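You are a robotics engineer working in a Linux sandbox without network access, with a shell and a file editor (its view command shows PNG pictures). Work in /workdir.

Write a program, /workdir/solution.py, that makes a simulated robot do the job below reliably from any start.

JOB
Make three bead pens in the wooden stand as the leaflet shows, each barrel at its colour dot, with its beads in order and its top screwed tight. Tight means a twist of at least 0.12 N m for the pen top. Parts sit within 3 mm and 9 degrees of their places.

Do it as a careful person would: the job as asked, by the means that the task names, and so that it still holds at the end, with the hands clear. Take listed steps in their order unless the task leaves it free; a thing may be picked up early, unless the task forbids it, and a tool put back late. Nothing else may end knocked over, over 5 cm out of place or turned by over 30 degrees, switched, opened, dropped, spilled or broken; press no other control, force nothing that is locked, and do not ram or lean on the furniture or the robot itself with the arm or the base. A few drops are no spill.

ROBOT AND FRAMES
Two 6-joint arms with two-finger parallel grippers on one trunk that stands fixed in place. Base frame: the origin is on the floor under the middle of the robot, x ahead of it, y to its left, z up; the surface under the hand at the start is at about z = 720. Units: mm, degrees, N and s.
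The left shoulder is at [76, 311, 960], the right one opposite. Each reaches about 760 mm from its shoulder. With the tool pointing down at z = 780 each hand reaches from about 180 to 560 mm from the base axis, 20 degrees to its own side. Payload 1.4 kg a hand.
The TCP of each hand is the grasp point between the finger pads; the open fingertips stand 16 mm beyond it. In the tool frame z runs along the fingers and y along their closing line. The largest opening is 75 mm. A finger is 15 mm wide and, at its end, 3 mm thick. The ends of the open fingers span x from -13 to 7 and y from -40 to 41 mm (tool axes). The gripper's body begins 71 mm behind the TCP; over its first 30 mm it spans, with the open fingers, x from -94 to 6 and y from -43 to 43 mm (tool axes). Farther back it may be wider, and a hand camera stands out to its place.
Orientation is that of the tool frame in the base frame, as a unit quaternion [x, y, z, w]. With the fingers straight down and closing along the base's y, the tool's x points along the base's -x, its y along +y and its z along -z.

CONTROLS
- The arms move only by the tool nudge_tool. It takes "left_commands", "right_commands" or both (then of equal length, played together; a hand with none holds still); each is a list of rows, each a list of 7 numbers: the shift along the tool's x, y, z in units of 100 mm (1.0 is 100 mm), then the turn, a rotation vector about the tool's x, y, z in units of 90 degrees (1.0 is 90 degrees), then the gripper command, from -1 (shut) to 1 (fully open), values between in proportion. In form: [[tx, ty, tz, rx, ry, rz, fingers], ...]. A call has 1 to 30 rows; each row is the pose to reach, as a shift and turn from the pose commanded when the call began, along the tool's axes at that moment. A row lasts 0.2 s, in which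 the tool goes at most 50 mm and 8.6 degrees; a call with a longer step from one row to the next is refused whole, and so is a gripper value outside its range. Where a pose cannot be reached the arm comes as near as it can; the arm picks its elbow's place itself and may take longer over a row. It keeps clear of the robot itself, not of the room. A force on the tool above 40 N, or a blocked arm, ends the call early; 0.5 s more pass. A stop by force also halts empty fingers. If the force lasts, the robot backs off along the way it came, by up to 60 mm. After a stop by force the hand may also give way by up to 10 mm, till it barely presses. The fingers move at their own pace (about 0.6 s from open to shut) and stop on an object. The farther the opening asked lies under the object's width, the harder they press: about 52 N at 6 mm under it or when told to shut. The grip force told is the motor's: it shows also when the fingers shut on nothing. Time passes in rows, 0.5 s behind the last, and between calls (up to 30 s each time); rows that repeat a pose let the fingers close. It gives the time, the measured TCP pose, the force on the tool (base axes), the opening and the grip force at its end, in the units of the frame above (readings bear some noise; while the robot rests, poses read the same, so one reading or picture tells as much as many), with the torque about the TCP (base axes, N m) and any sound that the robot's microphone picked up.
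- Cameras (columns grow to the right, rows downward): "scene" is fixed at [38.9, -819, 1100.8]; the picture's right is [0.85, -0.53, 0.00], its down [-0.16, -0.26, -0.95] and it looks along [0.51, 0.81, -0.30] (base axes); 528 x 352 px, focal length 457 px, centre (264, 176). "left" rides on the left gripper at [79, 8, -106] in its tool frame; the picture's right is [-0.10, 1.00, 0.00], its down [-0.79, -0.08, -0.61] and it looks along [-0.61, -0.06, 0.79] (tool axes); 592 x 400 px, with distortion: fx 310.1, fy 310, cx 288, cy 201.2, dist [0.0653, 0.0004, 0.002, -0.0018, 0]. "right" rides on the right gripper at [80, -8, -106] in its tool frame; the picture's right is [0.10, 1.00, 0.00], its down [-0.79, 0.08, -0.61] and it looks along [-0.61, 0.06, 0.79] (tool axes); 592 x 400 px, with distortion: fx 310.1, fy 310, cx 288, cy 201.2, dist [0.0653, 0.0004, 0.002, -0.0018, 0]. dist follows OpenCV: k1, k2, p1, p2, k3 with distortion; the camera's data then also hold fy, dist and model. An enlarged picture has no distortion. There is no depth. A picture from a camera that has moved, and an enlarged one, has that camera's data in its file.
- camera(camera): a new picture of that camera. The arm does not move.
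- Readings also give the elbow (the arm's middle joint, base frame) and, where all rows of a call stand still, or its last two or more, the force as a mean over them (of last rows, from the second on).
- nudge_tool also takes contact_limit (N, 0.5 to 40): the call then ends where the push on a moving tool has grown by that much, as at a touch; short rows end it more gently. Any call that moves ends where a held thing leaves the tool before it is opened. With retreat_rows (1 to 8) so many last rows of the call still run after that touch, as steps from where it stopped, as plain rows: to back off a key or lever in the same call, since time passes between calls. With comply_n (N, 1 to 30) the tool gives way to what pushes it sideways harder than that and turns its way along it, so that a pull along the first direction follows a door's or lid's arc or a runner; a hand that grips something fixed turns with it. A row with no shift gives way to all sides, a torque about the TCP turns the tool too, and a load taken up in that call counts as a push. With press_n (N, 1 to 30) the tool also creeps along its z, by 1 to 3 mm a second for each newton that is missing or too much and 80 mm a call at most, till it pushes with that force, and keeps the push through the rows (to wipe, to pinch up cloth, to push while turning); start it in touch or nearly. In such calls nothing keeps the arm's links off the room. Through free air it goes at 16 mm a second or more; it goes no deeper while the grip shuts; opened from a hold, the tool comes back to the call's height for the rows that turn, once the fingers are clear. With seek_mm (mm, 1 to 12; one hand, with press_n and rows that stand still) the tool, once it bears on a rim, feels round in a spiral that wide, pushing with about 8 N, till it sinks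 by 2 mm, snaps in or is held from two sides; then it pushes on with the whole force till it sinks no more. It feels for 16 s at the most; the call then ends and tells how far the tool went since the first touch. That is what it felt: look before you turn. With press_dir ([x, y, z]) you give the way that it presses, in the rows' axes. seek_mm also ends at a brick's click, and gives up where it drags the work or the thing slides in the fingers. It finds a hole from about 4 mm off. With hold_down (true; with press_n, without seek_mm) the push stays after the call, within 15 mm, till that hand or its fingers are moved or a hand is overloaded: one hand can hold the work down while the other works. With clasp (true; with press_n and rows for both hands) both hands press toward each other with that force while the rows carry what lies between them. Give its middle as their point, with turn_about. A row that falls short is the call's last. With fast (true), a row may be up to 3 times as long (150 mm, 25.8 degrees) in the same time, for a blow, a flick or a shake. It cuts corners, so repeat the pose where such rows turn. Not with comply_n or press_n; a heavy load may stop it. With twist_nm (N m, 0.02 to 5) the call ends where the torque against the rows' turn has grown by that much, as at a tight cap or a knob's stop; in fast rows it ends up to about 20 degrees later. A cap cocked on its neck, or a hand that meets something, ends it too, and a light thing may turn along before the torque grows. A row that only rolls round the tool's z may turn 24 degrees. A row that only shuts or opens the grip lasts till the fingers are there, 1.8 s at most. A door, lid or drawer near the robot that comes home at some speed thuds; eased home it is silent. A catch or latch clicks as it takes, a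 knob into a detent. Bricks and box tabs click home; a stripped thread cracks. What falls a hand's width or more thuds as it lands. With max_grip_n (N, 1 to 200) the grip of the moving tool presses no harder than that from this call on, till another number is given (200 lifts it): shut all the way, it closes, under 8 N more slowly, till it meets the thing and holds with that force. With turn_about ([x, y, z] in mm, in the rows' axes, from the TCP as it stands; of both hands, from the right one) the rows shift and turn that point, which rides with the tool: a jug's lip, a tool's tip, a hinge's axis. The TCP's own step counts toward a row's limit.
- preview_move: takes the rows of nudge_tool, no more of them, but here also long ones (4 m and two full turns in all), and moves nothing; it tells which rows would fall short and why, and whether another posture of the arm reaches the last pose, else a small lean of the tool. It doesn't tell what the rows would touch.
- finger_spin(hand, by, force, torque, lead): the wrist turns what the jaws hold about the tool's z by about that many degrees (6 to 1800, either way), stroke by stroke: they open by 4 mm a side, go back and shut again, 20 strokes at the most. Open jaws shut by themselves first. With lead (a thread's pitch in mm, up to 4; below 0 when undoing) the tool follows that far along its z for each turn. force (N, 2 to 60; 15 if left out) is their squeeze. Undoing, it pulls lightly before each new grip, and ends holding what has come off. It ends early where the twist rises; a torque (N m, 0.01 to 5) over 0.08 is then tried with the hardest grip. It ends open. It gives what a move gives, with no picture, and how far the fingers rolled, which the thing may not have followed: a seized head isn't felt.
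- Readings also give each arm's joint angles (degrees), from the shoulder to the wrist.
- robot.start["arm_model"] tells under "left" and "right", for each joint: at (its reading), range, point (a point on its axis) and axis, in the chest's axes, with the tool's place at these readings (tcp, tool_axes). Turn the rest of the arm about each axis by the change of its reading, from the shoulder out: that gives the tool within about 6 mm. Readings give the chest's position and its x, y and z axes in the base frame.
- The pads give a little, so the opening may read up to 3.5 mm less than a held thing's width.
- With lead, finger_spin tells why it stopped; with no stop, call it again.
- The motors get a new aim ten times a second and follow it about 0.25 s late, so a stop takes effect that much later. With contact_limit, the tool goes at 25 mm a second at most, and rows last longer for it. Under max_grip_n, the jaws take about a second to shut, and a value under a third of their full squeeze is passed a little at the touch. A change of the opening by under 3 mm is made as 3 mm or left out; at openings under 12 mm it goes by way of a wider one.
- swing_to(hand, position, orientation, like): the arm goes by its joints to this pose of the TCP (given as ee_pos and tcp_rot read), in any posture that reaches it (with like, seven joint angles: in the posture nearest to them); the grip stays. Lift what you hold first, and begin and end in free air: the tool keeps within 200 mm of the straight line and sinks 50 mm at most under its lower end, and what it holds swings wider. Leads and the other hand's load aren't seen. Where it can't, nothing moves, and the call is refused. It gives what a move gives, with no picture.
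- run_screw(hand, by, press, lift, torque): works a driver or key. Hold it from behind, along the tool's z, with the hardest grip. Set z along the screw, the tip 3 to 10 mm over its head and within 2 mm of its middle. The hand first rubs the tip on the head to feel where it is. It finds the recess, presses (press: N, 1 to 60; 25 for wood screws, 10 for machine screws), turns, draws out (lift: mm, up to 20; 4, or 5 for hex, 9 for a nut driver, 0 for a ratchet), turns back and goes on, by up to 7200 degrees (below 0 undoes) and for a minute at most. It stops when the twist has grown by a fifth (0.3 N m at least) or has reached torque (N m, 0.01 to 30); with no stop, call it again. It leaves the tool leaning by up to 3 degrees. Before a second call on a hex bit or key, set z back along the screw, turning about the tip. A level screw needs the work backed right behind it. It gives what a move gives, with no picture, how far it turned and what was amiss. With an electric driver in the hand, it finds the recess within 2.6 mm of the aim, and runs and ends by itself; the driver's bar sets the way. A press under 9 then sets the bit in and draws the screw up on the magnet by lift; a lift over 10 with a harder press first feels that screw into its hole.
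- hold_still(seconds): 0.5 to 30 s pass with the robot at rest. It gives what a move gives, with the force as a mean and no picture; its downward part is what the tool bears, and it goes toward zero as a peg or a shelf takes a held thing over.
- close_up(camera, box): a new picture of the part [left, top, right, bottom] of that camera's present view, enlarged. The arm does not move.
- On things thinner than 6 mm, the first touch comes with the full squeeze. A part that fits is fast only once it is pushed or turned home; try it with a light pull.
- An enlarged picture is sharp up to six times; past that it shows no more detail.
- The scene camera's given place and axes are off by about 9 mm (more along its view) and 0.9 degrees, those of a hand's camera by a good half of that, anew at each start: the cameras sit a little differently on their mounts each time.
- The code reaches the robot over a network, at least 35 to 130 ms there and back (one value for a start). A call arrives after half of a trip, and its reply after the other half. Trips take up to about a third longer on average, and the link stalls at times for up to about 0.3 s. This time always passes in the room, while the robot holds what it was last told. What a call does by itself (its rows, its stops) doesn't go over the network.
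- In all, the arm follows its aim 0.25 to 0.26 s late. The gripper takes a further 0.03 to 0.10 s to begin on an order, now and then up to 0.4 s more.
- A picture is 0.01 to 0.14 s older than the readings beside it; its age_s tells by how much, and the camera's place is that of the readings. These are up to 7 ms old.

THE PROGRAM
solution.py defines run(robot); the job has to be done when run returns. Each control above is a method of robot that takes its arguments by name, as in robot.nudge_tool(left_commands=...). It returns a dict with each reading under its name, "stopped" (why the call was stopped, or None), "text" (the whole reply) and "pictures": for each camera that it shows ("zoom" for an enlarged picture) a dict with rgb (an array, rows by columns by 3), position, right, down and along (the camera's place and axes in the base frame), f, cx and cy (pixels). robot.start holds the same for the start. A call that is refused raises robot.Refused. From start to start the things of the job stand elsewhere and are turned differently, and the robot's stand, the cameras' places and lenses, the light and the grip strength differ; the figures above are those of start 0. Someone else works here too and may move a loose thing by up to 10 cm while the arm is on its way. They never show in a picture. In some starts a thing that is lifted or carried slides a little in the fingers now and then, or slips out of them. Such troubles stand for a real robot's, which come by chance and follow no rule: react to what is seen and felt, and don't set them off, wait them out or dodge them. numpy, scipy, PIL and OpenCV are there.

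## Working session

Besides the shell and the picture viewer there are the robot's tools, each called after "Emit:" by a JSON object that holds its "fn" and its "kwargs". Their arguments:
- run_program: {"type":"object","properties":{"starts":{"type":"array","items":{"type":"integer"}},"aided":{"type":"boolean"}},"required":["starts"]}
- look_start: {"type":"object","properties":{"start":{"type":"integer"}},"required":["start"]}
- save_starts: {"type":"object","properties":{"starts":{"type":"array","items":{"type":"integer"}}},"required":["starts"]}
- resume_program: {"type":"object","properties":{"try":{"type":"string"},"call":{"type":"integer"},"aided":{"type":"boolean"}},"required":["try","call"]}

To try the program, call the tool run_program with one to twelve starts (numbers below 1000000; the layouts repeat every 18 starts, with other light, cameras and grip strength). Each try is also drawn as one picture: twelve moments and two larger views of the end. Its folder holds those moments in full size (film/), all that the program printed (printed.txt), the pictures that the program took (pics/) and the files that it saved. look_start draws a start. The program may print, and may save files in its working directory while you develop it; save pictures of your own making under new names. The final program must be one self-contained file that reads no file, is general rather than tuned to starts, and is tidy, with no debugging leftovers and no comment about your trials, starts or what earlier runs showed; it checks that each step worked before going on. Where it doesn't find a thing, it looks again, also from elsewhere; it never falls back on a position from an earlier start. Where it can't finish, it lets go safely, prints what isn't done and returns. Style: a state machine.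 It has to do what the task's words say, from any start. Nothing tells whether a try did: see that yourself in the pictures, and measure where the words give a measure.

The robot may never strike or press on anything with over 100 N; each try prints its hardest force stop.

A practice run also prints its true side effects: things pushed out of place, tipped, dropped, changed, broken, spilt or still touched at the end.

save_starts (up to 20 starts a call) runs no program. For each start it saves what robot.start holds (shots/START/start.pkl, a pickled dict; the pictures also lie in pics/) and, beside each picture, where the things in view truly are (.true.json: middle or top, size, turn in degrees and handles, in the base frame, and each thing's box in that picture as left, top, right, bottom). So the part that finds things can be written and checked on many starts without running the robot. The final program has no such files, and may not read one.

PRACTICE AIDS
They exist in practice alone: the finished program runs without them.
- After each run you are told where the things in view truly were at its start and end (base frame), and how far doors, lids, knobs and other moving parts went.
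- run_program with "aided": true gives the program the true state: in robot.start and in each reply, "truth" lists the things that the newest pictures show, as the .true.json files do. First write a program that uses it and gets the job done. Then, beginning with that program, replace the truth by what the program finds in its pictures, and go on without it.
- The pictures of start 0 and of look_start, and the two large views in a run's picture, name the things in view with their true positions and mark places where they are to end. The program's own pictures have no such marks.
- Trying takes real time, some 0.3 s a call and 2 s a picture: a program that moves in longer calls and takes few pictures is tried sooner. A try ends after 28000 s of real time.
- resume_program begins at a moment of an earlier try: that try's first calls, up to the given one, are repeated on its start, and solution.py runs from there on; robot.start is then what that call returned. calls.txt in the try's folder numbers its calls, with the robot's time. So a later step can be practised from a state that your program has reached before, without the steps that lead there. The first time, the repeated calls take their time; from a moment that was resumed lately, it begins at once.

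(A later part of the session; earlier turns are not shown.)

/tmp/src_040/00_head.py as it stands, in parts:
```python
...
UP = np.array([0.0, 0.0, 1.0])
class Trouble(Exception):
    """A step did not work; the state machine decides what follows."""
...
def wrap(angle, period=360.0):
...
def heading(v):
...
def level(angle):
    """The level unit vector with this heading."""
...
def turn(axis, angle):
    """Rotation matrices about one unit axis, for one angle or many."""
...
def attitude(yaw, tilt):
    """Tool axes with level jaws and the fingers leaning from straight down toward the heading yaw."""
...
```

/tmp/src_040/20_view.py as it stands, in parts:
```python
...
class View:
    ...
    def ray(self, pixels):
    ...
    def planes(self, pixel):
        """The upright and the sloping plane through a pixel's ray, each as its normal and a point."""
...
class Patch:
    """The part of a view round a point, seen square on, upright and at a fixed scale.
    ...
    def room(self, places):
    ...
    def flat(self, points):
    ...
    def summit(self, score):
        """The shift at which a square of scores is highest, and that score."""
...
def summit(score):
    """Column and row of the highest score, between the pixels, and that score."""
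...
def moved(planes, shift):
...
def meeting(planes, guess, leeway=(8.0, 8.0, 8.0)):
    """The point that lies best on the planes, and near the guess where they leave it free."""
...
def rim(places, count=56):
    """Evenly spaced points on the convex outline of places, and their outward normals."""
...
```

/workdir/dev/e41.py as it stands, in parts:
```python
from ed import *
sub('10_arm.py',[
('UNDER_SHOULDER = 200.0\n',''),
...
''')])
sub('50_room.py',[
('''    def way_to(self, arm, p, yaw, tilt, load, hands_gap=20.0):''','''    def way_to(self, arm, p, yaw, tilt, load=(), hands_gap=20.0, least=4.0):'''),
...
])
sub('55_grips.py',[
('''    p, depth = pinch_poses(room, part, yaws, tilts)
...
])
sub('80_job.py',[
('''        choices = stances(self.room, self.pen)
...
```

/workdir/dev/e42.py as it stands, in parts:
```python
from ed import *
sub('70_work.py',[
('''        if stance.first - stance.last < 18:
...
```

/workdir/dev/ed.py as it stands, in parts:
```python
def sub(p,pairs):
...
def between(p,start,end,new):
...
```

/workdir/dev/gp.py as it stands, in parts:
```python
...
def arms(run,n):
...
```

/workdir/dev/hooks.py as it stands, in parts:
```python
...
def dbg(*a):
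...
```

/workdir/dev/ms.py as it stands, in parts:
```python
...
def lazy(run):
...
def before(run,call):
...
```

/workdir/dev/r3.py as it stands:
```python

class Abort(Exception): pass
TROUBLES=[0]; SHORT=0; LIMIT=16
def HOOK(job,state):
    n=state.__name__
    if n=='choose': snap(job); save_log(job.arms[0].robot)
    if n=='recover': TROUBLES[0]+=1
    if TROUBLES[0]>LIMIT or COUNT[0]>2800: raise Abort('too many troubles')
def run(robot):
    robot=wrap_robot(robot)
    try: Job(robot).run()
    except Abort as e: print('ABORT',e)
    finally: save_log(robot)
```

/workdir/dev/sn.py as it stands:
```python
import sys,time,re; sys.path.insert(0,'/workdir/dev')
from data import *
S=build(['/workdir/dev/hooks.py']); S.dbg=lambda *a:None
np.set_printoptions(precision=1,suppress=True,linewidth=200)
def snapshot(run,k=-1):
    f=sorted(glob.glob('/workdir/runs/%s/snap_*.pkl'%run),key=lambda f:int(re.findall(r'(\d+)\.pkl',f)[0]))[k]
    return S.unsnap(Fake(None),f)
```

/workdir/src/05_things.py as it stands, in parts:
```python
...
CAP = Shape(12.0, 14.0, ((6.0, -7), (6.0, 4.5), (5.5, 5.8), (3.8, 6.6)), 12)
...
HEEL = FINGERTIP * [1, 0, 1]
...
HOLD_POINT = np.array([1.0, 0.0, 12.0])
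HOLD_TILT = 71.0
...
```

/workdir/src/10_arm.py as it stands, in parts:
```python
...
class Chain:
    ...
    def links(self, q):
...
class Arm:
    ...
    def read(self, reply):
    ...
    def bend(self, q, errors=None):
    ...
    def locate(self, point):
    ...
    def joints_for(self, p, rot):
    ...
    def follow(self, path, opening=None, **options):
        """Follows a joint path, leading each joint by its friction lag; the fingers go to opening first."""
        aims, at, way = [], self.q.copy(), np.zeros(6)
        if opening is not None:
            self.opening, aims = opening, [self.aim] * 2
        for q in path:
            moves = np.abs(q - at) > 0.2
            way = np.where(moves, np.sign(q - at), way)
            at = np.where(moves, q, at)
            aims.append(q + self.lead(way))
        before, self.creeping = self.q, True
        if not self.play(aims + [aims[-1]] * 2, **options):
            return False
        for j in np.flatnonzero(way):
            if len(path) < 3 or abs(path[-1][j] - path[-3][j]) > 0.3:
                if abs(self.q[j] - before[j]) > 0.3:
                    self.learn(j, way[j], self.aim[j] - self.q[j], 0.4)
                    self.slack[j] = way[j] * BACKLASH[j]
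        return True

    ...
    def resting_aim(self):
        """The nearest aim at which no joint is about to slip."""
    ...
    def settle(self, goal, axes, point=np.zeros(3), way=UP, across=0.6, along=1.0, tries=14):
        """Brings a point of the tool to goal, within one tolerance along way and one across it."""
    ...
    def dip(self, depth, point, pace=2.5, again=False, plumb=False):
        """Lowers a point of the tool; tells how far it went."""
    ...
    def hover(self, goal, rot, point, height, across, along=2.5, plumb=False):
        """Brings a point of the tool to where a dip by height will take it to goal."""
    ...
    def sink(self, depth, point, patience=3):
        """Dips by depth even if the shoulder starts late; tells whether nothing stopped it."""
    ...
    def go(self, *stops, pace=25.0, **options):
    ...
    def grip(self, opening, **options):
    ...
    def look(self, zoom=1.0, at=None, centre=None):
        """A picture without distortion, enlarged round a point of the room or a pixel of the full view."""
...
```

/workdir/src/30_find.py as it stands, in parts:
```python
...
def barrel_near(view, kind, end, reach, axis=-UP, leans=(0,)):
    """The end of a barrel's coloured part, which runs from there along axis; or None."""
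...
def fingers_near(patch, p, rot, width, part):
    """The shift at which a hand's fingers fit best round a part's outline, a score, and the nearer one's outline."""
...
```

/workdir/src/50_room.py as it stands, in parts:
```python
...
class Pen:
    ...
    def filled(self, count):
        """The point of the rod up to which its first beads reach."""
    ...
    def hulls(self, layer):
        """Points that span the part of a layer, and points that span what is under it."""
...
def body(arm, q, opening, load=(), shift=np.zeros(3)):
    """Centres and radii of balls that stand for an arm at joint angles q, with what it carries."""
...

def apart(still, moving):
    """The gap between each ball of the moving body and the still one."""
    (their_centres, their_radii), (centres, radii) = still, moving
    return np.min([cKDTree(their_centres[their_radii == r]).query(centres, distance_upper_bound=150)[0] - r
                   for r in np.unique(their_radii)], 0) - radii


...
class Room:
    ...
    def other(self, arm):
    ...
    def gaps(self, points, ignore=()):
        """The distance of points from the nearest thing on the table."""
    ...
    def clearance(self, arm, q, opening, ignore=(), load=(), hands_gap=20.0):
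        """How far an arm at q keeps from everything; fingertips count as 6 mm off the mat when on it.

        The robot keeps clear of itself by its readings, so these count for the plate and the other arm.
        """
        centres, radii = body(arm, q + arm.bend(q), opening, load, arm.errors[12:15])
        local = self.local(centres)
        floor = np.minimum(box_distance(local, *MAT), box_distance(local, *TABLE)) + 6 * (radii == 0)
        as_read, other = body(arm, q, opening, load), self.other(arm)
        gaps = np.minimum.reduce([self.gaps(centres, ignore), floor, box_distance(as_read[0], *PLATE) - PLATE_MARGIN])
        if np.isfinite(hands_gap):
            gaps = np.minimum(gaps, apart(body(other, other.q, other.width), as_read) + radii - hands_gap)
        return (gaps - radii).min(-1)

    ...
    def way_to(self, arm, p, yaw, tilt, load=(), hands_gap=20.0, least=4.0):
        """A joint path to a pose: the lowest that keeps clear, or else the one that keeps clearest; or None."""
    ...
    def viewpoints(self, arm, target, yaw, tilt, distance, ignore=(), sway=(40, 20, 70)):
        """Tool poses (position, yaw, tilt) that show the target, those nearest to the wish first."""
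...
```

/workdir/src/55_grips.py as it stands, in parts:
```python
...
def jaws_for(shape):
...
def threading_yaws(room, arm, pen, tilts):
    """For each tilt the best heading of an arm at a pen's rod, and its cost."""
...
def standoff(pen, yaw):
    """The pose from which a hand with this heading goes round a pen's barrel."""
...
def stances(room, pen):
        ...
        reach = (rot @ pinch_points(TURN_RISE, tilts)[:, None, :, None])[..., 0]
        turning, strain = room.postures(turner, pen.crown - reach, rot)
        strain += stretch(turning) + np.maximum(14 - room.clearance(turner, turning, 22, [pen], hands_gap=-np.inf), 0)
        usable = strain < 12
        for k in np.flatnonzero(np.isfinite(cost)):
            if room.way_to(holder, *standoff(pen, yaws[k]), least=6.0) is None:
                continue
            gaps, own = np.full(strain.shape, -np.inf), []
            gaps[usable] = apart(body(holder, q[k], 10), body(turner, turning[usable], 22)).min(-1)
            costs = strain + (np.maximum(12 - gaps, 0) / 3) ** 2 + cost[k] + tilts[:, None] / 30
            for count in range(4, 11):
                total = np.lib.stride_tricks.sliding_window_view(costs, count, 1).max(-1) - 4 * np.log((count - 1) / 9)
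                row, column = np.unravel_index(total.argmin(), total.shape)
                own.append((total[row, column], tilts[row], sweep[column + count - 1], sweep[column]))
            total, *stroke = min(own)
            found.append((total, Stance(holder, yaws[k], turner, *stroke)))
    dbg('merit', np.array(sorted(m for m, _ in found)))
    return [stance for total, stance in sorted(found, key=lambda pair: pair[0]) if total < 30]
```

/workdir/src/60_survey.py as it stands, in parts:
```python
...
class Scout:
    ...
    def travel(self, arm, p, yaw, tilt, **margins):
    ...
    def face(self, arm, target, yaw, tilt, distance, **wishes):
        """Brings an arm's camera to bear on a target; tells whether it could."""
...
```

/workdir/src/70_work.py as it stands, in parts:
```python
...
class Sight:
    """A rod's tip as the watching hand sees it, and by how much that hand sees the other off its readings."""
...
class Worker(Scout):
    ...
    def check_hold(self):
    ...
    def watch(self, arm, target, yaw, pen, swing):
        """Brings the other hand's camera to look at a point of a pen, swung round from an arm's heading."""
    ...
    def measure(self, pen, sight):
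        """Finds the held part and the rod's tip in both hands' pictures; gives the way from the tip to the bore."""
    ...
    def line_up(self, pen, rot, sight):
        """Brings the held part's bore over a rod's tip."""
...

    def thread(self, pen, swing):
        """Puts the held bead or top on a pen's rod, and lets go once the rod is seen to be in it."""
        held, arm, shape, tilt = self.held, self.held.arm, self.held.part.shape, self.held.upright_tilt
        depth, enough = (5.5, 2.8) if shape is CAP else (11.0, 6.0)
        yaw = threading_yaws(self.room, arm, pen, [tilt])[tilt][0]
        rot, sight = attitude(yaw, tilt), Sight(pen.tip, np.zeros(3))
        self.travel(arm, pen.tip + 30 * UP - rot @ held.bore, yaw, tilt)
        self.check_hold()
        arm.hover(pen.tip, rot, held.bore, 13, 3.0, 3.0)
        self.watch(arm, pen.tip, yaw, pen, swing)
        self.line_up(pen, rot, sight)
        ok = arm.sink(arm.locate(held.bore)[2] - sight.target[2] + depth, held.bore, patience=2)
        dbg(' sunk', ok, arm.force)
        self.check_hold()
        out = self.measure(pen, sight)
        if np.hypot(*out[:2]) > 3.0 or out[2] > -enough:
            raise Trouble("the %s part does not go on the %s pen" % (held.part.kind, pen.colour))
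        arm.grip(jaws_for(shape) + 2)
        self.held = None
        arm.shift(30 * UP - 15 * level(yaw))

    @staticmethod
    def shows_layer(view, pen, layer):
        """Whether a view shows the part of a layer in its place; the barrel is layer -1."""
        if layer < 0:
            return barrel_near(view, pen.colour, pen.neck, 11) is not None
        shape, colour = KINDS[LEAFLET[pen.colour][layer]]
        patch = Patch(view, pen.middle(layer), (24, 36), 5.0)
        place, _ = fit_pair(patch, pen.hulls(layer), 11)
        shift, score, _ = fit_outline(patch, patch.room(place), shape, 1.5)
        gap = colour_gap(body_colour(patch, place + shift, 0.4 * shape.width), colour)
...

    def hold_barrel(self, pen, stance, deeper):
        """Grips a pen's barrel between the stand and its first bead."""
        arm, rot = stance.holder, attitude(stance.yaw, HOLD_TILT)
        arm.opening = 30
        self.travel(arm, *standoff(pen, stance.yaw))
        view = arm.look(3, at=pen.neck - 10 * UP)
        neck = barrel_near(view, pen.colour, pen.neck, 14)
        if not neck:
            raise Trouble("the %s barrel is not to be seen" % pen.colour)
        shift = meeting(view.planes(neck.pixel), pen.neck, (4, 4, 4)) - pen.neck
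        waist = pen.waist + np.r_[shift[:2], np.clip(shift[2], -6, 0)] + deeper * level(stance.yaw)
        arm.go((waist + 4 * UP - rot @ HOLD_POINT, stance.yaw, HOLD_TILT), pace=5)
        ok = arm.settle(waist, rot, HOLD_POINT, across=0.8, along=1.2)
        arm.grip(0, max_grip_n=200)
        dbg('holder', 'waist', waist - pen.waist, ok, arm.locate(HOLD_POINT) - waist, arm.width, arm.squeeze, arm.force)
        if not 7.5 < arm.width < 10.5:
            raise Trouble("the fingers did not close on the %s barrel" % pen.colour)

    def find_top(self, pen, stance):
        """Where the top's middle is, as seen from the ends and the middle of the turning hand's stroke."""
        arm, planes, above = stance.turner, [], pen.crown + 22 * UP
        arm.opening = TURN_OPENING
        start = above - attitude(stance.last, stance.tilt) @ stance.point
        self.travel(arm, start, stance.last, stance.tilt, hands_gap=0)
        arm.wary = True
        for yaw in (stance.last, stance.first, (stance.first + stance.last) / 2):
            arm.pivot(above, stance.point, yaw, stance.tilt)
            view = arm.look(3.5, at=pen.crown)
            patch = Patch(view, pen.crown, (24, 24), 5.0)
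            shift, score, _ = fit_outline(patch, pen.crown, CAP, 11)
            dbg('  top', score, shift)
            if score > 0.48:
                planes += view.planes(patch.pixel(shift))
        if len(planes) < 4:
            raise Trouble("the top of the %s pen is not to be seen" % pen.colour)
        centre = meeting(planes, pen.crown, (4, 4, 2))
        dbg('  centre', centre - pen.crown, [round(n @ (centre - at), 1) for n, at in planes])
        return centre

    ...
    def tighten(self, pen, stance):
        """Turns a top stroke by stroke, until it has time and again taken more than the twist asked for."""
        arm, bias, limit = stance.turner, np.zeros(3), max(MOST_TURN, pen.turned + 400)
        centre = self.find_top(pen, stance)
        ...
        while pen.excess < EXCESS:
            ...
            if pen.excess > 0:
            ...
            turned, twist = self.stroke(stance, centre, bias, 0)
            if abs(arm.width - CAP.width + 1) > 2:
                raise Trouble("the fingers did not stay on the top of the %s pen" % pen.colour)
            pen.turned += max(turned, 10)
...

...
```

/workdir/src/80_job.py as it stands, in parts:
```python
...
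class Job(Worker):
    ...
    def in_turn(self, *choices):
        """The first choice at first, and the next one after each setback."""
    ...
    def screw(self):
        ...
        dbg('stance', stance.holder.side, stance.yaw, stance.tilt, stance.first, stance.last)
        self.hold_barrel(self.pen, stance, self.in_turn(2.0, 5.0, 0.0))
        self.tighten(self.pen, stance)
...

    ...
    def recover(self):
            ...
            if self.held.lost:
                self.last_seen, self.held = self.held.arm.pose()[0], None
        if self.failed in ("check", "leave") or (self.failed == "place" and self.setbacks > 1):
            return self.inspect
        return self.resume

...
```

```bash
cd /workdir; grep "stance" runs/040_start100/dbg.txt runs/040_start102/dbg.txt; ls runs/040_start100/film | head -20; cd dev; cat > gp2.py <<'E'
from ms import *
exec(open('gp.py').read().split('for run,n,side')[0])
for run,n,side in (('040_start100',1102,'right'),('040_start100',1050,'right'),('040_start102',1793,'left')):
    j,A,L=arms(run,n); h=A[side]; t=j.room.other(h)
    f=lambda a:S.body(a,a.q+a.bend(a.q),a.width,(),a.errors[12:15])
    (c1,r1),(c2,r2)=f(h),f(t); G=(np.linalg.norm(c1[:,None]-c2,axis=-1)-r1[:,None]-r2)[-13:]
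    i,k=np.unravel_index(G.argmin(),G.shape); print(run,n,G.min(1),i,k-len(r2),c1[-13+i],c2[k],r2[k])
    for a in (h,t): print(a.side,a.q,a.chain.links(a.q+a.bend(a.q))[3].round().tolist())
E
python3 gp2.py
```

```text
runs/040_start100/dbg.txt:1018 stance right -10.00 15.00 30.00 -60.00
runs/040_start100/dbg.txt:1201 stance right 20.00 20.00 -20.00 -70.00
runs/040_start100/dbg.txt:1491 stance right 50.00 40.00 -50.00 -90.00
runs/040_start102/dbg.txt:1026 stance right 0.00 20.00 -40.00 -100.00
runs/040_start102/dbg.txt:1275 stance left -30.00 60.00 100.00 70.00
runs/040_start102/dbg.txt:1754 stance left 20.00 15.00 70.00 -20.00
00_0s.png
01_51s.png
02_142s.png
03_232s.png
04_371s.png
05_577s.png
06_890s.png
07_1098s.png
08_1360s.png
09_1674s.png
10_2166s.png
11_2601s.png
040_start100 1102 [225.2 203.5 182.9 164.5 148.7 136.3 126.9 112.4  94.9  75.3  35.1  54.9  75.4] 10 -25 [391.6 202.  930.7] [455.1 234.5 973.3] 8.0
right [ 60.5  73.7  52.   -2.2 152.3  35.5] [[60.0, -300.0, 919.0], [71.0, -283.0, 960.0], [211.0, -71.0, 1032.0], [339.0, 122.0, 931.0], [384.0, 190.0, 914.0], [403.0, 163.0, 872.0]]
left [ 15.9  50.1  53.8  68.2  81.7 -41. ] [[60.0, 300.0, 919.0], [79.0, 293.0, 960.0], [271.0, 229.0, 1130.0], [510.0, 149.0, 1130.0], [560.0, 132.0, 1065.0], [528.0, 136.0, 1023.0]]
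040_start100 1050 [202.2 174.1 146.7 119.6  93.8  70.5  51.7  39.8  37.6  47.9  60.5  66.9  73.3] 8 -20 [338.6 121.7 930.9] [409.3  89.1 981.1] 8.0
right [ 60.5  73.7  52.   -2.2 152.3  35.5] [[60.0, -300.0, 919.0], [71.0, -283.0, 960.0], [211.0, -71.0, 1032.0], [339.0, 122.0, 931.0], [384.0, 190.0, 914.0], [403.0, 163.0, 872.0]]
left [ 16.5  50.8  52.4  70.4 103.2  47.6] [[60.0, 300.0, 919.0], [79.0, 293.0, 960.0], [272.0, 226.0, 1127.0], [510.0, 144.0, 1130.0], [559.0, 127.0, 1064.0], [530.0, 144.0, 1023.0]]
040_start102 1793 [169.1 140.6 113.1  86.7  61.   38.   21.3  15.7  23.5  50.4  74.8  67.7  64.7] 7 -22 [317.8 -63.3 959.9] [377.9 -33.9 982.7] 8.0
left [ 55.1  63.7  70.9   4.3 156.8  49.4] [[60.0, 300.0, 919.0], [71.0, 284.0, 960.0], [209.0, 90.0, 1075.0], [333.0, -85.0, 943.0], [377.0, -147.0, 908.0], [390.0, -110.0, 872.0]]
right [ 28.3  53.1  46.6  66.6 102.3  46. ] [[60.0, -300.0, 919.0], [78.0, -290.0, 960.0], [261.0, -190.0, 1121.0], [482.0, -69.0, 1133.0], [529.0, -44.0, 1068.0], [504.0, -66.0, 1027.0]]
```

```bash
cd /workdir/dev; python3 t3.py > /tmp/t3_old.txt; python3 - <<'E'
from ed import *
sub('50_room.py',[('''def apart(still, moving):''','''def true_body(arm, q, opening, load=()):
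    """The same where the arm truly is when its joints read q."""
    return body(arm, q + arm.bend(q), opening, load, arm.errors[12:15])


def apart(still, moving):'''),
('centres, radii = body(arm, q + arm.bend(q), opening, load, arm.errors[12:15])','centres, radii = true_body(arm, q, opening, load)')])
sub('55_grips.py',[('''            gaps[usable] = apart(body(holder, q[k], 10), body(turner, turning[usable], 22)).min(-1)
''','''            gaps[usable] = np.minimum(*(apart(model(holder, q[k], 10), model(turner, turning[usable], 22)).min(-1)
                                        for model in (body, true_body)))
''')])
E
cd ..; ./b.sh dev/hooks.py dev/r3.py; cd dev; python3 t3.py > /tmp/t3_new.txt; paste -d'\n' /tmp/t3_old.txt /tmp/t3_new.txt; cat data.py | head -30
```

```text
040_start93 [359.  19. 765.] 8.5s [('l', 20, 5, 120, 30), ('l', -10, 5, 40, -50), ('r', 30, 0, 60, -30), ('l', 30, 10, 130, 60)]
040_start93 [359.  19. 765.] 10.1s [('l', -10, 5, 30, -50), ('r', 30, 0, 60, -20), ('l', 20, 0, 50, -40), ('l', -100, 40, 110, 50)]
040_start93 [358. -51. 765.] 7.7s [('l', 20, 0, 60, -30), ('l', -20, 0, 20, -60), ('r', -20, 10, -30, -120), ('l', -30, 0, 10, -70)]
040_start93 [358. -51. 765.] 8.7s [('l', 20, 0, 60, -30), ('l', -20, 0, 20, -60), ('l', -30, 0, 10, -70), ('r', -20, 5, 20, -70)]
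040_start93 [ 358. -121.  765.] 7.4s [('l', -20, 0, 30, -60), ('l', -30, 0, 10, -70), ('r', 90, 45, -30, -120), ('r', 80, 35, -50, -120)]
040_start93 [ 358. -121.  765.] 8.2s [('l', -20, 0, 30, -60), ('l', -30, 0, 10, -70), ('r', 90, 45, -30, -120), ('r', 80, 35, -50, -120)]
040_start101 [361. 126. 765.] 8.1s [('l', -90, 35, 100, 10), ('l', -80, 30, 100, 10), ('r', 20, 0, 50, -10), ('r', 30, 0, 50, 0)]
040_start101 [361. 126. 765.] 8.3s [('l', -90, 40, 110, 20), ('l', -80, 40, 110, 30), ('r', 20, 0, 50, -10), ('r', 30, 0, 50, 0)]
040_start101 [362.  56. 764.] 8.7s [('l', 30, 15, 130, 60), ('r', 0, 0, 20, -20), ('r', -10, 0, 10, -30), ('r', 10, 0, 30, -10)]
040_start101 [362.  56. 764.] 8.3s [('r', 0, 0, 20, -20), ('r', -10, 0, 10, -30), ('r', 10, 0, 30, -10), ('r', 20, 0, 50, -20)]
040_start101 [362. -14. 765.] 9.4s [('l', -20, 5, 30, -60), ('l', -30, 5, 30, -60), ('r', 100, 35, -30, -120), ('r', 90, 40, -40, -130)]
040_start101 [362. -14. 765.] 11.5s [('l', -20, 0, 30, -60), ('l', -30, 0, 20, -70), ('r', 100, 35, -30, -120), ('r', 90, 40, -40, -130)]
040_start106 [ 498. -177.  765.] 4.7s [('l', 0, 5, 50, -40), ('l', -10, 20, 110, 30), ('l', -20, 20, 100, 20), ('l', -30, 15, 70, 0)]
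040_start106 [ 498. -177.  765.] 5.9s [('l', 0, 5, 50, -40), ('l', -10, 5, 20, -70), ('l', -30, 0, -40, -90), ('r', 70, 55, -40, -70)]
040_start92 [405.  30. 765.] 10.1s [('l', 20, 15, 80, -10), ('l', -80, 35, 120, 30), ('l', -70, 35, 120, 30), ('l', -90, 40, 110, 20)]
040_start92 [405.  30. 765.] 14.0s [('l', -80, 40, 120, 30), ('l', -90, 40, 120, 30), ('l', -100, 40, 120, 30), ('l', -70, 40, 120, 40)]
040_start92 [407. -40. 765.] 10.0s [('l', 10, 10, 60, -30), ('l', 0, 10, 60, -30), ('l', -10, 5, 30, -60), ('l', 20, 10, 70, -20)]
040_start92 [407. -40. 765.] 12.3s [('l', 10, 5, 50, -30), ('l', 0, 5, 40, -40), ('l', -10, 5, 30, -50), ('l', -20, 5, 20, -60)]
040_start92 [ 409. -110.  765.] 7.8s [('l', 0, 0, 20, -70), ('l', -10, 0, 20, -70), ('l', -20, 0, 20, -70), ('l', -30, 0, 20, -70)]
040_start92 [ 409. -110.  765.] 10.6s [('l', 10, 0, 50, -40), ('l', 0, 0, 40, -50), ('l', -20, 0, 20, -70), ('l', -10, 0, 30, -60)]
import sys,pickle,glob,json,os
import numpy as np
from PIL import Image
sys.path.insert(0,'/workdir')
def build(extra=()):
    src=''.join(open(f).read() for f in sorted(glob.glob('/workdir/src/[0-8]*.py'))+list(extra))
    open('/tmp/S_%d.py'%os.getpid(),'w').write(src)
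    import importlib.util
    sp=importlib.util.spec_from_file_location('S','/tmp/S_%d.py'%os.getpid()); m=importlib.util.module_from_spec(sp); sys.modules['S']=m; sp.loader.exec_module(m)
    return m
class Fake:
    class Refused(Exception): pass
    def __init__(s,start): s.start=start
def truth(n):
    out={}
    for f in glob.glob('/workdir/shots/%d/pics/*.true.json'%(n%18)):
        for t in json.load(open(f))['things']:
            out[(t['name'],tuple(t['centre']))]=t
    return list(out.values())
def load(S,folder,own=False):
    L=pickle.load(open(folder+'/log.pkl','rb'))
    for pic in L['start']['pictures'].values():
        if pic['rgb'] is None: pic['rgb']=np.zeros((400,592,3),np.uint8)
    robot=Fake(L['start'])
    arms={h:S.Arm(robot,h) for h in ('left','right')}
    files=sorted(glob.glob(folder+'/pics/*_zoom.png'),key=lambda f:int(os.path.basename(f).split('_')[0]))
    views=[]
    for f,v in zip(files[-len(L['views']):],L['views']):
        pic=dict(v['pic'],rgb=np.array(Image.open(f).convert('RGB')))
        if own: arms[v['side']].errors=v['errors']; arms[v['side']].white=v['white']
```

```bash
cd /workdir/dev; cat > t4.py <<'E'
from ms import *
import time
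for run in sorted(os.path.basename(r) for r in glob.glob('/workdir/runs/041_*')):
    lines=open('/workdir/runs/%s/dbg.txt'%run).read().split('\n'); out=[]
    for l in lines:
        w=l.split()
        if len(w)>3 and w[1]=='STATE' and w[2]=='screw': col=w[3]
        if len(w)>3 and w[1]=='stance':
            j=before(run,int(w[0])); pen=[p for p in j.room.pens if p.colour==col][0]
            for a in j.arms: a.q=a.joints_for(np.array([255,410*a.sign,960.]),S.attitude(20*a.sign,5))[0]; a.width=a.opening=30; a.slack*=0
            h=j.arms[w[2]=='right']; t=j.room.other(h); yaw=float(w[3]); p,y,tl=S.standoff(pen,yaw); h.q=h.joints_for(p,S.attitude(y,tl))[0]
            target=pen.neck-20*S.UP-10*S.level(yaw); res='none'
            for pose in S.itertools.islice(j.room.viewpoints(t,target,yaw+70*h.sign,45,250,ignore=[pen],sway=(35,20,70)),3):
                if j.room.way_to(t,*pose) is not None:
                    eye=pose[0]+S.attitude(*pose[1:])@t.mount_at; res='%d/%d/%d'%(h.sign*S.wrap(S.heading(target-eye)-yaw),pose[2],np.linalg.norm(eye-target)); break
            out.append('%s %s%d: %s'%(col[:2],w[2][0],yaw,res))
    print(run[-3:],j.room.origin[:2].round(),out,flush=True)
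E
python3 t4.py
```

```text
109 [402. -46.] ['pi r-10: 63/45/320', 'te l-20: 80/45/285', 'pu l-20: 80/45/285']
110 [407. -40.] ['pi l20: 98/38/285', 'pi l-80: 89/45/285', 'te l-10: 80/45/285', 'pu l0: 72/45/285']
111 [358. -53.] ['pi l20: 89/38/320', 'te l20: 89/38/285', 'te r-20: 89/51/285']
113 [415. -14.] ['pi r0: 72/45/285', 'te r20: 80/45/285', 'pu r80: 89/45/285']
116 [415. 101.] ['pi r0: 72/45/284', 'te r-10: 63/45/319', 'pu r100: 89/45/249']
117 [511. 120.] ['pi r0: 71/45/284', 'te r-10: 63/45/319', 'pu r100: 89/45/284', 'pu r90: 80/45/284', 'pu r70: 71/45/284', 'pu r80: 71/45/284', 'pu r100: 89/45/284', 'pu r90: 80/45/284', 'pu r80: 71/45/284', 'pu r50: 71/45/284', 'pu r100: 89/45/284', 'pu r80: 71/45/284']
119 [363.  56.] ['te r20: 81/38/285', 'te r30: 81/38/285', 'te r10: 81/38/285', 'pu l-20: 80/38/285']
120 [500.  -3.] ['pi r10: 71/51/284', 'te l0: 72/45/285', 'pu l-10: 72/45/285']
121 [375. 101.] ['pi l-90: 89/45/285', 'te r30: 81/31/284', 'pu r80: 72/45/285']
122 [461. -51.] ['pi l-100: 98/45/250', 'te l10: 63/45/320', 'pu l10: 63/45/320', 'pu l0: 72/45/285', 'pu l-10: 72/45/285']
123 [570.  54.] ['pi l-80: 89/51/249', 'te r30: 72/45/284', 'te l-30: 72/45/284', 'te r20: 72/45/284', 'pu r90: 80/38/284']
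124 [ 499. -105.] ['pi l-100: 89/51/249', 'te l-30: 71/45/285', 'pu l0: 71/45/285', 'pu r70: 89/45/285', 'pu l-30: 71/45/285']
```

```bash
cd /workdir; grep -B14 -A14 "slipped out" runs/041_start116/dbg.txt | grep -v "bead below\|  rod " | cut -c1-200; echo; grep -h "TROUBLE" runs/041_*/dbg.txt | cut -d' ' -f2- | sed 's/^ *[0-9]* *//; s/TROUBLE//; s/\(white\|pink\|gold\|red\|blue\|teal\|purple\|yellow\|green\|black\|left\|right\) //g' | sort | uniq -c | sort -rn
```

```text
1121   measure [ 0.3 -2.5  1.7] hold [ 0.5  0.2 -0.9] tip [ 5.6  0.7 -4.8] rel [-0.  -0.5 -3.7] res [-0.1]
1123 STATE check teal top 1649.40
1124 check top 0.84 [-4.1 -3. ] gap 0.24
1124 STATE choose teal top 1649.40
1124 STATE fetch purple top 1649.40
1124 grip top True left [483.7 190.7 732.4] -74.49 20 20 1.65
1128 confirm by outline top 0.62 0.14
1128 confirm top 0.62 [2.7 4.5 0. ]
1141 low top 0.65 [-0.4  3.4] -5.79
1141   miss [ 5.3 -0.8  0. ]
1147 low top 0.67 [-0.5  3.5] -5.89
1147   miss [ 0.6 -0.4  0. ]
1148 grip 11.50 24.70
1150 STATE place purple top 1689.50
1153 TROUBLE the top part slipped out
1153 STATE recover purple top 1695.00
1154 STATE resume purple top 1697.20
1154 STATE look_again purple top 1697.20
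1154 STATE choose purple top 1697.20
1154 STATE search_table purple top 1697.20
1182 study top [555.4 201.1 727. ] 0.65
1185 study top [556.5 200.  727. ] 0.63
1189 study top [556.5 194.4 727. ] 0.55
1189   axis [-0.98, 0.17, 0.0] 0.61 0.00 [0.5 0.5]
1189 STATE fetch purple top 1742.10
1189 grip top False left [557.4 199.8 726.3] -11.42 25 25 65.27
1192 confirm by outline top 0.63 0.24
1192 confirm top 0.63 [-3.3 -0.   0. ]
1204 low top 0.56 [0.7 2.4] -7.00

     13  the hand is not to be seen from the side
     12  the part does not go on the pen
     11  the hand has no room to turn
      4  the fingers did not close on the barrel
      3  the top of the pen does not get tight
      3  the part did not come between the fingers
      3  no part is to be found
      2  the top part slipped out
      2  the top part does not go on the pen
      2  the top part did not come between the fingers
      2  the rod of the pen is not to be seen
      2  the part is not where it was
      2  the fingers did not stay on the top of the pen
      1  the top part has turned in the fingers
      1  the top part does not come over the rod of the pen
      1  the part does not come over the rod of the pen
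      1  the fingers did not close on the top part
      1  the fingers did not close on the part
      1  the arm did not get through
```

```bash
cd /workdir; for r in 111 117 119; do echo == $r; grep -B10 "did not come between" runs/041_start$r/dbg.txt | cut -c1-150 | tail -12; done; for r in 122 124; do echo == $r; grep -B3 "did not close" runs/041_start$r/dbg.txt | cut -c1-150; done
```

```text
== 111
 251 confirm by outline blue 0.85 0.12
 251 confirm blue 0.85 [0.1 0.5 0. ]
 258 low blue 0.74 [0.1 0.1] 1.97
 258   miss [-3.9 -1.   0. ]
 263 low blue 0.76 [ 0.1 -0. ] 2.15
 263   miss [-3.6 -0.9  0. ]
 269 low blue 0.76 [-0.   0.2] 1.90
 269   miss [-4.  0.  0.]
 276 low blue 0.75 [ 0.7 -0.1] 1.81
 276   miss [-4.  -1.3  0. ]
 279 TROUBLE the blue part did not come between the fingers
== 117
--
1001 confirm by outline top 0.73 0.18
1001 confirm top 0.73 [-0.7  3.3  0. ]
1011 low top 0.71 [-2.  -0.7] 1.47
1011   miss [-4.4 -3.5  0. ]
1021 low top 0.74 [-3.9 -0.2] 0.72
1021   miss [-0.7 -4.   0. ]
1032 low top 0.72 [-4.  -0.5] 1.16
1032   miss [-2.4 -3.1  0. ]
1041 low top 0.71 [-3.9 -0.5] 0.99
1041   miss [-1.7 -4.3  0. ]
1046 TROUBLE the top part did not come between the fingers
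== 119
--
1014 grip green True left [ 261.6 -324.   733. ] -72.10 40 40 1.50
1018 confirm green 0.64 [-1.1 -2.2  0. ]
1032 low green 0.84 [1.2 0.6] 1.30
1032   miss [-5.8 -1.6  0. ]
1050 low green 0.83 [ 3.4 -0.3] 0.95
1050   miss [-4.9 -2.   0. ]
1078 low green 0.83 [ 3.  -0.1] 1.64
1078   miss [-7.8 -0.5  0. ]
1090 low green 0.79 [ 1.  -1.9] 3.00
1090   miss [-9.6  2.3  0. ]
1107 TROUBLE the green part did not come between the fingers
== 122
 952 low top 0.71 [-0.9  1.8] -5.20
 952   miss [-1.1  0.8  0. ]
 953 grip 15.10 20.30
 956 TROUBLE the fingers did not close on the top part
== 124
 614 low gold 0.68 [-0.6  0.5] -0.37
 614   miss [-2.7  0.5  0. ]
 615 grip 0.00 36.10
 618 TROUBLE the fingers did not close on the gold part
```

```bash
cd /workdir/dev; python3 - <<'E'
from ed import *
sub('10_arm.py',[('self.opening, aims = opening, [self.aim] * 2','self.opening, aims = opening, [self.resting_aim()] * 2')])
between('70_work.py','    def thread(self, pen, swing):','    @staticmethod\n    def shows_layer','''    def is_on(self, pen, sight, enough):
        """Whether the pictures show a rod to be so far in the held part."""
        try:
            out = self.measure(pen, sight)
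        except Trouble:
            return False
        return np.hypot(*out[:2]) < 3.0 and out[2] < -enough

    def lifts_pen(self, pen, sight):
        """Whether a pen comes along when the held top is lifted a little; if so it is let down again."""
        held, arm, beads = self.held, self.held.arm, pen.filled(1) + sight.tip - pen.tip
        before = Patch(self.watcher.look(3.5, at=beads), beads, (6, 16))
        lift = -arm.dip(-12, held.bore)
        after = Patch(self.watcher.look(3.5, at=beads), beads, (21, 31))
        shift, _ = after.summit(-cv2.matchTemplate(after.image, before.image, cv2.TM_SQDIFF))
        dbg('  pull', lift, shift)
        if shift[1] < 3:
            return False
        arm.sink(lift, held.bore, patience=1)
        return True

    def thread(self, pen, swing):
        """Puts the held bead or top on a pen's rod, and lets go once the rod is found to be in it."""
        held, arm, shape, tilt = self.held, self.held.arm, self.held.part.shape, self.held.upright_tilt
        depth, enough = (5.5, 2.8) if shape is CAP else (11.0, 6.0)
        yaw = threading_yaws(self.room, arm, pen, [tilt])[tilt][0]
        rot, sight = attitude(yaw, tilt), Sight(pen.tip, np.zeros(3))
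        self.travel(arm, pen.tip + 30 * UP - rot @ held.bore, yaw, tilt)
        self.check_hold()
        arm.hover(pen.tip, rot, held.bore, 13, 3.0, 3.0)
        self.watch(arm, pen.tip, yaw, pen, swing)
        self.line_up(pen, rot, sight)
        ok = arm.sink(arm.locate(held.bore)[2] - sight.target[2] + depth, held.bore, patience=2)
        dbg(' sunk', ok, arm.force)
        self.check_hold()
        if not (self.is_on(pen, sight, enough) and not PULL(pen, shape) or shape is CAP and self.lifts_pen(pen, sight)):
            raise Trouble("the %s part does not go on the %s pen" % (held.part.kind, pen.colour))
        arm.grip(jaws_for(shape) + 2)
        self.held = None
        arm.shift(30 * UP - 15 * level(yaw))

''')
between('70_work.py','    def hold_barrel(self','    def find_top','''    def barrel_from_side(self, pen, stance):
        """The upright plane in which the other hand sees a pen's barrel, as against the holding hand's fingers."""
        arm, middle = stance.holder, pen.neck - 20 * UP - 10 * level(stance.yaw)
        if not self.face(stance.turner, middle, stance.yaw + 70 * arm.sign, 45, 250, ignore=[pen], sway=(35, 20, 70)):
            return []
        view, (p, rot) = stance.turner.look(3.2, at=middle), arm.pose()
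        patch = Patch(view, p + rot @ HEEL, (34, 34), 5.0)
        found, fingers, _ = fingers_near(patch, p, rot, arm.width, rim(patch.flat(pen.hulls(0)[1])))
        neck = barrel_near(view, pen.colour, pen.neck + patch.room(found) - patch.point, 12)
        dbg('  side', fingers, found, neck and neck.score, neck and Patch(view, pen.neck).flat(view.at + 200 * view.ray(neck.pixel)))
        if fingers < 0.45 or not neck:
            return []
        return moved(view.planes(neck.pixel)[:1], patch.point - patch.room(found))

    def hold_barrel(self, pen, stance, deeper):
        """Grips a pen's barrel between the stand and its first bead."""
        arm, rot = stance.holder, attitude(stance.yaw, HOLD_TILT)
        arm.opening = 30
        self.travel(arm, *standoff(pen, stance.yaw))
        view = arm.look(3, at=pen.neck - 10 * UP)
        neck = barrel_near(view, pen.colour, pen.neck, 14)
        if not neck:
            raise Trouble("the %s barrel is not to be seen" % pen.colour)
        shift = meeting(view.planes(neck.pixel) + self.barrel_from_side(pen, stance), pen.neck, (4, 4, 4)) - pen.neck
        waist = pen.waist + np.r_[shift[:2], np.clip(shift[2], -6, 1)] + deeper * level(stance.yaw)
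        arm.go((waist + 4 * UP - rot @ HOLD_POINT, stance.yaw, HOLD_TILT), pace=5)
        ok = arm.settle(waist, rot, HOLD_POINT, across=0.8, along=1.2)
        arm.grip(0, max_grip_n=200)
        dbg('holder', 'shift', turn(UP, -stance.yaw) @ shift, 'own', turn(UP, -stance.yaw) @ (meeting(view.planes(neck.pixel), pen.neck, (4, 4, 4)) - pen.neck), ok, arm.locate(HOLD_POINT) - waist, arm.width, arm.squeeze, arm.force)
        self.check_barrel(pen, arm.width)
        PEEK(self, pen, stance)

    @staticmethod
    def check_barrel(pen, width):
        if not 7.5 < width < 10.5:
            raise Trouble("the fingers do not hold the %s barrel" % pen.colour)

''')
sub('70_work.py',[('''            if abs(arm.width - CAP.width + 1) > 2:
''','''            self.check_barrel(pen, arm.reply[stance.holder.side + "_grip_width"])
            if abs(arm.width - CAP.width + 1) > 2:
''')])
sub('80_job.py',[('self.in_turn(2.0, 5.0, 0.0)','self.in_turn(2.0, 0.5, 3.5)')])
E
cat >> hooks.py <<'E'
def PULL(pen,shape): return False
def PEEK(job,pen,stance): stance.turner.look(4,at=pen.waist+15*UP)
E
cd ..; grep -n "no room" -B12 runs/041_start123/dbg.txt | grep stance; python3 dev/calls.py 041_start123 1356 1372 | cut -c1-220;  python3 dev/calls.py 041_start123 1712 1730 | cut -c1-220; python3 dev/calls.py 041_start124 1744 1760 | cut -c1-200
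```

```text
654-1327 stance right 30.00 40.00 0.00 -80.00
1356 1886.0 nudge 17 follow<pivot<stroke<tighten l [563.2  58.7 884.1] [-79.9  39.7] aim [-1.3  0.6 -6.8] F [-6.3  2.5 -2.4] w 21.2  
1357 None previ 17 allowed<follow<pivot<stroke  ['every row is in reach']
1358 1890.0 nudge 17 follow<pivot<stroke<tighten l [556.6  68.5 880.9] [ 1.2 39.2] aim [  0.3 -16.6  -4.4] F [-5.9  5.5  0.2] w 21.1  
1359 None previ 6 allowed<trim<settle<stroke  ['every row is in reach']
1360 1891.8 nudge 6 trim<settle<stroke<tighten l [556.2  67.5 882.3] [ 1. 39.] aim [  1.6 -22.4  -0.5] F [0.2 2.5 1.7] w 20.9  
1361 None previ 6 allowed<trim<settle<stroke  ['every row is in reach']
1362 1893.6 nudge 6 trim<settle<stroke<tighten l [556.1  67.  882.2] [ 1.  38.9] aim [  1.8 -24.9   0.1] F [-1.   3.9  0.2] w 20.9  
1363 None previ 6 allowed<trim<settle<stroke  ['every row is in reach']
1364 1895.4 nudge 6 trim<settle<stroke<tighten l [556.1  66.7 882.2] [ 0.9 38.9] aim [  1.9 -27.8   0.7] F [-1.3  3.2 -0.1] w 20.8  
1365 None previ 6 allowed<trim<settle<stroke  ['every row is in reach']
1366 1897.2 nudge 6 trim<settle<stroke<tighten l [556.2  66.2 882.3] [ 0.8 38.9] aim [  1.7 -30.7   1.3] F [1.3 1.6 2.1] w 20.8  
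1367 None previ 6 allowed<trim<settle<stroke  ['every row is in reach']
1368 1899.0 nudge 6 trim<settle<stroke<tighten l [556.8  65.6 882.5] [ 0.6 39. ] aim [  1.2 -33.4   1.7] F [1.  2.3 1.9] w 20.8  
1369 None previ 6 allowed<trim<settle<stroke  ['every row is in reach']
1370 1900.8 nudge 6 trim<settle<stroke<tighten l [557.   65.1 882.5] [ 0.6 39.1] aim [  1.2 -36.    2.5] F [1.9 2.4 1.8] w 20.7  
1371 None previ 3 allowed<grip<leave_pen<leave  ['every row is in reach']
1372 1902.0 nudge 3 grip<leave_pen<leave<run l [556.9  65.2 882.4] [ 0.6 39.1] aim [  0.4 -23.9   0.2] F [-0.8  3.1  1.5] w 20.8  
1712 2300.4 nudge 3 trim<settle<stroke<tighten r [575.2  49.8 874.5] [79.5 54.7] aim [ 1.8 -0.2 -3.7] F [2.6 0.8 1.5] w 21.3  
1713 None previ 9 allowed<follow<pivot<stroke  ['every row is in reach']
1714 2303.0 nudge 9 follow<pivot<stroke<tighten r [570.6  52.4 875.8] [50.2 55.1] aim [ 3.4 -0.  -1.2] F [ 0.4 -0.1  5.5] w 11.1  
1715 None previ 10 allowed<follow<pivot<stroke  ['every row is in reach']
1716 2305.7 nudge 10 follow<pivot<stroke<tighten r [576.1  51.1 883.1] [79.4 55.1] aim [ -2.1  -0.9 -13.5] F [-4.9 -0.7  0.3] w 21.1  
1717 None previ 3 allowed<trim<settle<stroke  ['every row is in reach']
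1718 2306.9 nudge 3 trim<settle<stroke<tighten r [573.7  49.6 872.3] [79.5 54.2] aim [ 3.1 -0.4 -1.8] F [-0.8 -0.3  0.2] w 21.1  
1719 None previ 3 allowed<trim<settle<stroke  ['every row is in reach']
1720 2308.1 nudge 3 trim<settle<stroke<tighten r [573.8  50.  872.1] [79.6 54.4] aim [ 3.1 -0.4 -1.5] F [2.1 0.9 1. ] w 21.1  
1721 None previ 3 allowed<trim<settle<stroke  ['every row is in reach']
1722 2309.3 nudge 3 trim<settle<stroke<tighten r [573.3  49.7 872.2] [79.6 54.3] aim [ 2.6 -0.6 -2.4] F [-1.7 -0.4  0.8] w 21.1  
1723 None previ 3 allowed<trim<settle<stroke  ['every row is in reach']
1724 2310.5 nudge 3 trim<settle<stroke<tighten r [574.3  49.7 872.4] [79.5 54.4] aim [ 1.9 -0.4 -3.6] F [-3.1 -1.8 -0.2] w 21.1  
1725 None previ 3 allowed<trim<settle<stroke  ['every row is in reach']
1726 2311.7 nudge 3 trim<settle<stroke<tighten r [573.1  49.3 871.8] [79.6 54.3] aim [ 3.  0. -3.] F [2.2 1.9 1.3] w 21.1  
1727 None previ 3 allowed<trim<settle<stroke  ['every row is in reach']
1728 2312.9 nudge 3 trim<settle<stroke<tighten r [573.2  49.6 871.3] [79.6 54.5] aim [ 2.8 -0.2 -1.3] F [4.1 1.3 0.1] w 21.1  
1729 None previ 3 allowed<grip<leave_pen<leave  ['every row is in reach']
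1730 2314.1 nudge 3 grip<leave_pen<leave<run r [573.2  49.6 871.1] [79.6 54.5] aim [ 1.1 -1.  -5.2] F [1.7 1.2 0.6] w 21.1  
1744 None previ 9 allowed<follow<pivot<stroke  ['every row is in reach']
1745 2707.3 nudge 9 follow<pivot<stroke<tighten l [ 499.9 -172.8  880.3] [-70.1  55.1] aim [ 0.2  4.7 -3. ] F [-2.5  1.   0.5] w 11.0  
1746 None previ 10 allowed<follow<pivot<stroke  ['every row is in reach']
1747 2710.2 nudge 10 follow<pivot<stroke<tighten l [ 494.6 -170.6  874.2] [-40.1  54.3] aim [-1.8 -2.8 -0.3] F [-3.3  4.6 -0.4] w 21.0  
1748 None previ 8 allowed<trim<settle<stroke  ['every row is in reach']
1749 2712.7 nudge 8 trim<settle<stroke<tighten l [ 495.7 -175.2  888.7] [-40.7  56. ] aim [ 0.6 -0.9 -3.8] F [-1.6  3.1  0.6] w 21.0  
1750 None previ 6 allowed<trim<settle<stroke  ['every row is in reach']
1751 2714.7 nudge 6 trim<settle<stroke<tighten l [ 496.7 -172.8  887.3] [-40.1  55.8] aim [-0.8 -0.4 -6.8] F [-3.3  4.6 -0.2] w 21.0  
1752 None previ 6 allowed<trim<settle<stroke  ['every row is in reach']
1753 2716.6 nudge 6 trim<settle<stroke<tighten l [ 495.7 -174.   886.7] [-40.5  55.8] aim [-1.1 -0.3 -9.6] F [-0.9  2.   0.5] w 21.0  
1754 None previ 6 allowed<trim<settle<stroke  ['every row is in reach']
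1755 2718.6 nudge 6 trim<settle<stroke<tighten l [ 496.6 -173.8  887.1] [-40.3  56. ] aim [ -2.1  -0.3 -12.5] F [-2.3  2.8  1.1] w 21.0  
1756 None previ 4 allowed<trim<settle<stroke  ['every row is in reach']
1757 2720.2 nudge 4 trim<settle<stroke<tighten l [ 494.7 -170.8  868.2] [-40.1  54.1] aim [ 0.1 -3.4 11.8] F [-2.2  2.2 -1.2] w 21.0  
1758 None previ 6 allowed<trim<settle<stroke  ['every row is in reach']
1759 2722.2 nudge 6 trim<settle<stroke<tighten l [ 495.3 -173.1  871.9] [-40.4  54.6] aim [ 0.5 -2.9 19.7] F [ 3.2 -2.9 -1.6] w 21.0  
1760 None previ 3 allowed<grip<leave_pen<leave  ['every row is in reach']
```

```bash
cd /workdir/dev; python3 - <<'E'
from ed import *
sub('80_job.py',[('''                self.last_seen, self.held = self.held.arm.pose()[0], None
''','''                self.last_seen, self.held = self.held.arm.pose()[0], None
                if np.linalg.norm(self.last_seen - self.pen.tip) < 60:
                    return self.check
''')])
E
sed -i 's/^def PULL(pen,shape): return False/def PULL(pen,shape): return shape is CAP and pen.colour=="teal"/' hooks.py
cd ..; ./b.sh dev/hooks.py dev/r3.py; python3 dev/lint.py 2>&1 | tail; cd dev; cat > t5.py <<'E'
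from ms import *
# offline check of the new routines on stored pictures
run='041_start120'; L,V,view=lazy(run)
n=[int(l.split()[0]) for l in open('/workdir/runs/%s/dbg.txt'%run) if 'check top' in l][0]
j=before(run,n); pen=j.room.pens[0]; a,b=view(n),view(max(c for c in V if c<n-1))
beads=pen.filled(2)
before_=S.Patch(a,beads,(6,16)); after=S.Patch(a,beads-7*S.UP,(21,31))
print(after.summit(-cv2.matchTemplate(after.image,before_.image,cv2.TM_SQDIFF)), after.image.dtype)
print(S.rim(after.flat(pen.hulls(0)[1]))[0].shape)
E
python3 t5.py
```

```text
unused ['time', 'ARMS', 'FULL', 'show', 'DBG', 'io', 'tell', 'SHORT'] ['show', 'tell', 'persistent_id', 'persistent_load']
attrs never read []
local unused save_log ['robot']
local unused STATE ['v']
local unused HOOK ['state', 'job']
local unused PEEK ['job']
(array([-0. ,  6.5]), np.float32(-8.810203)) float32
(56, 2)
```

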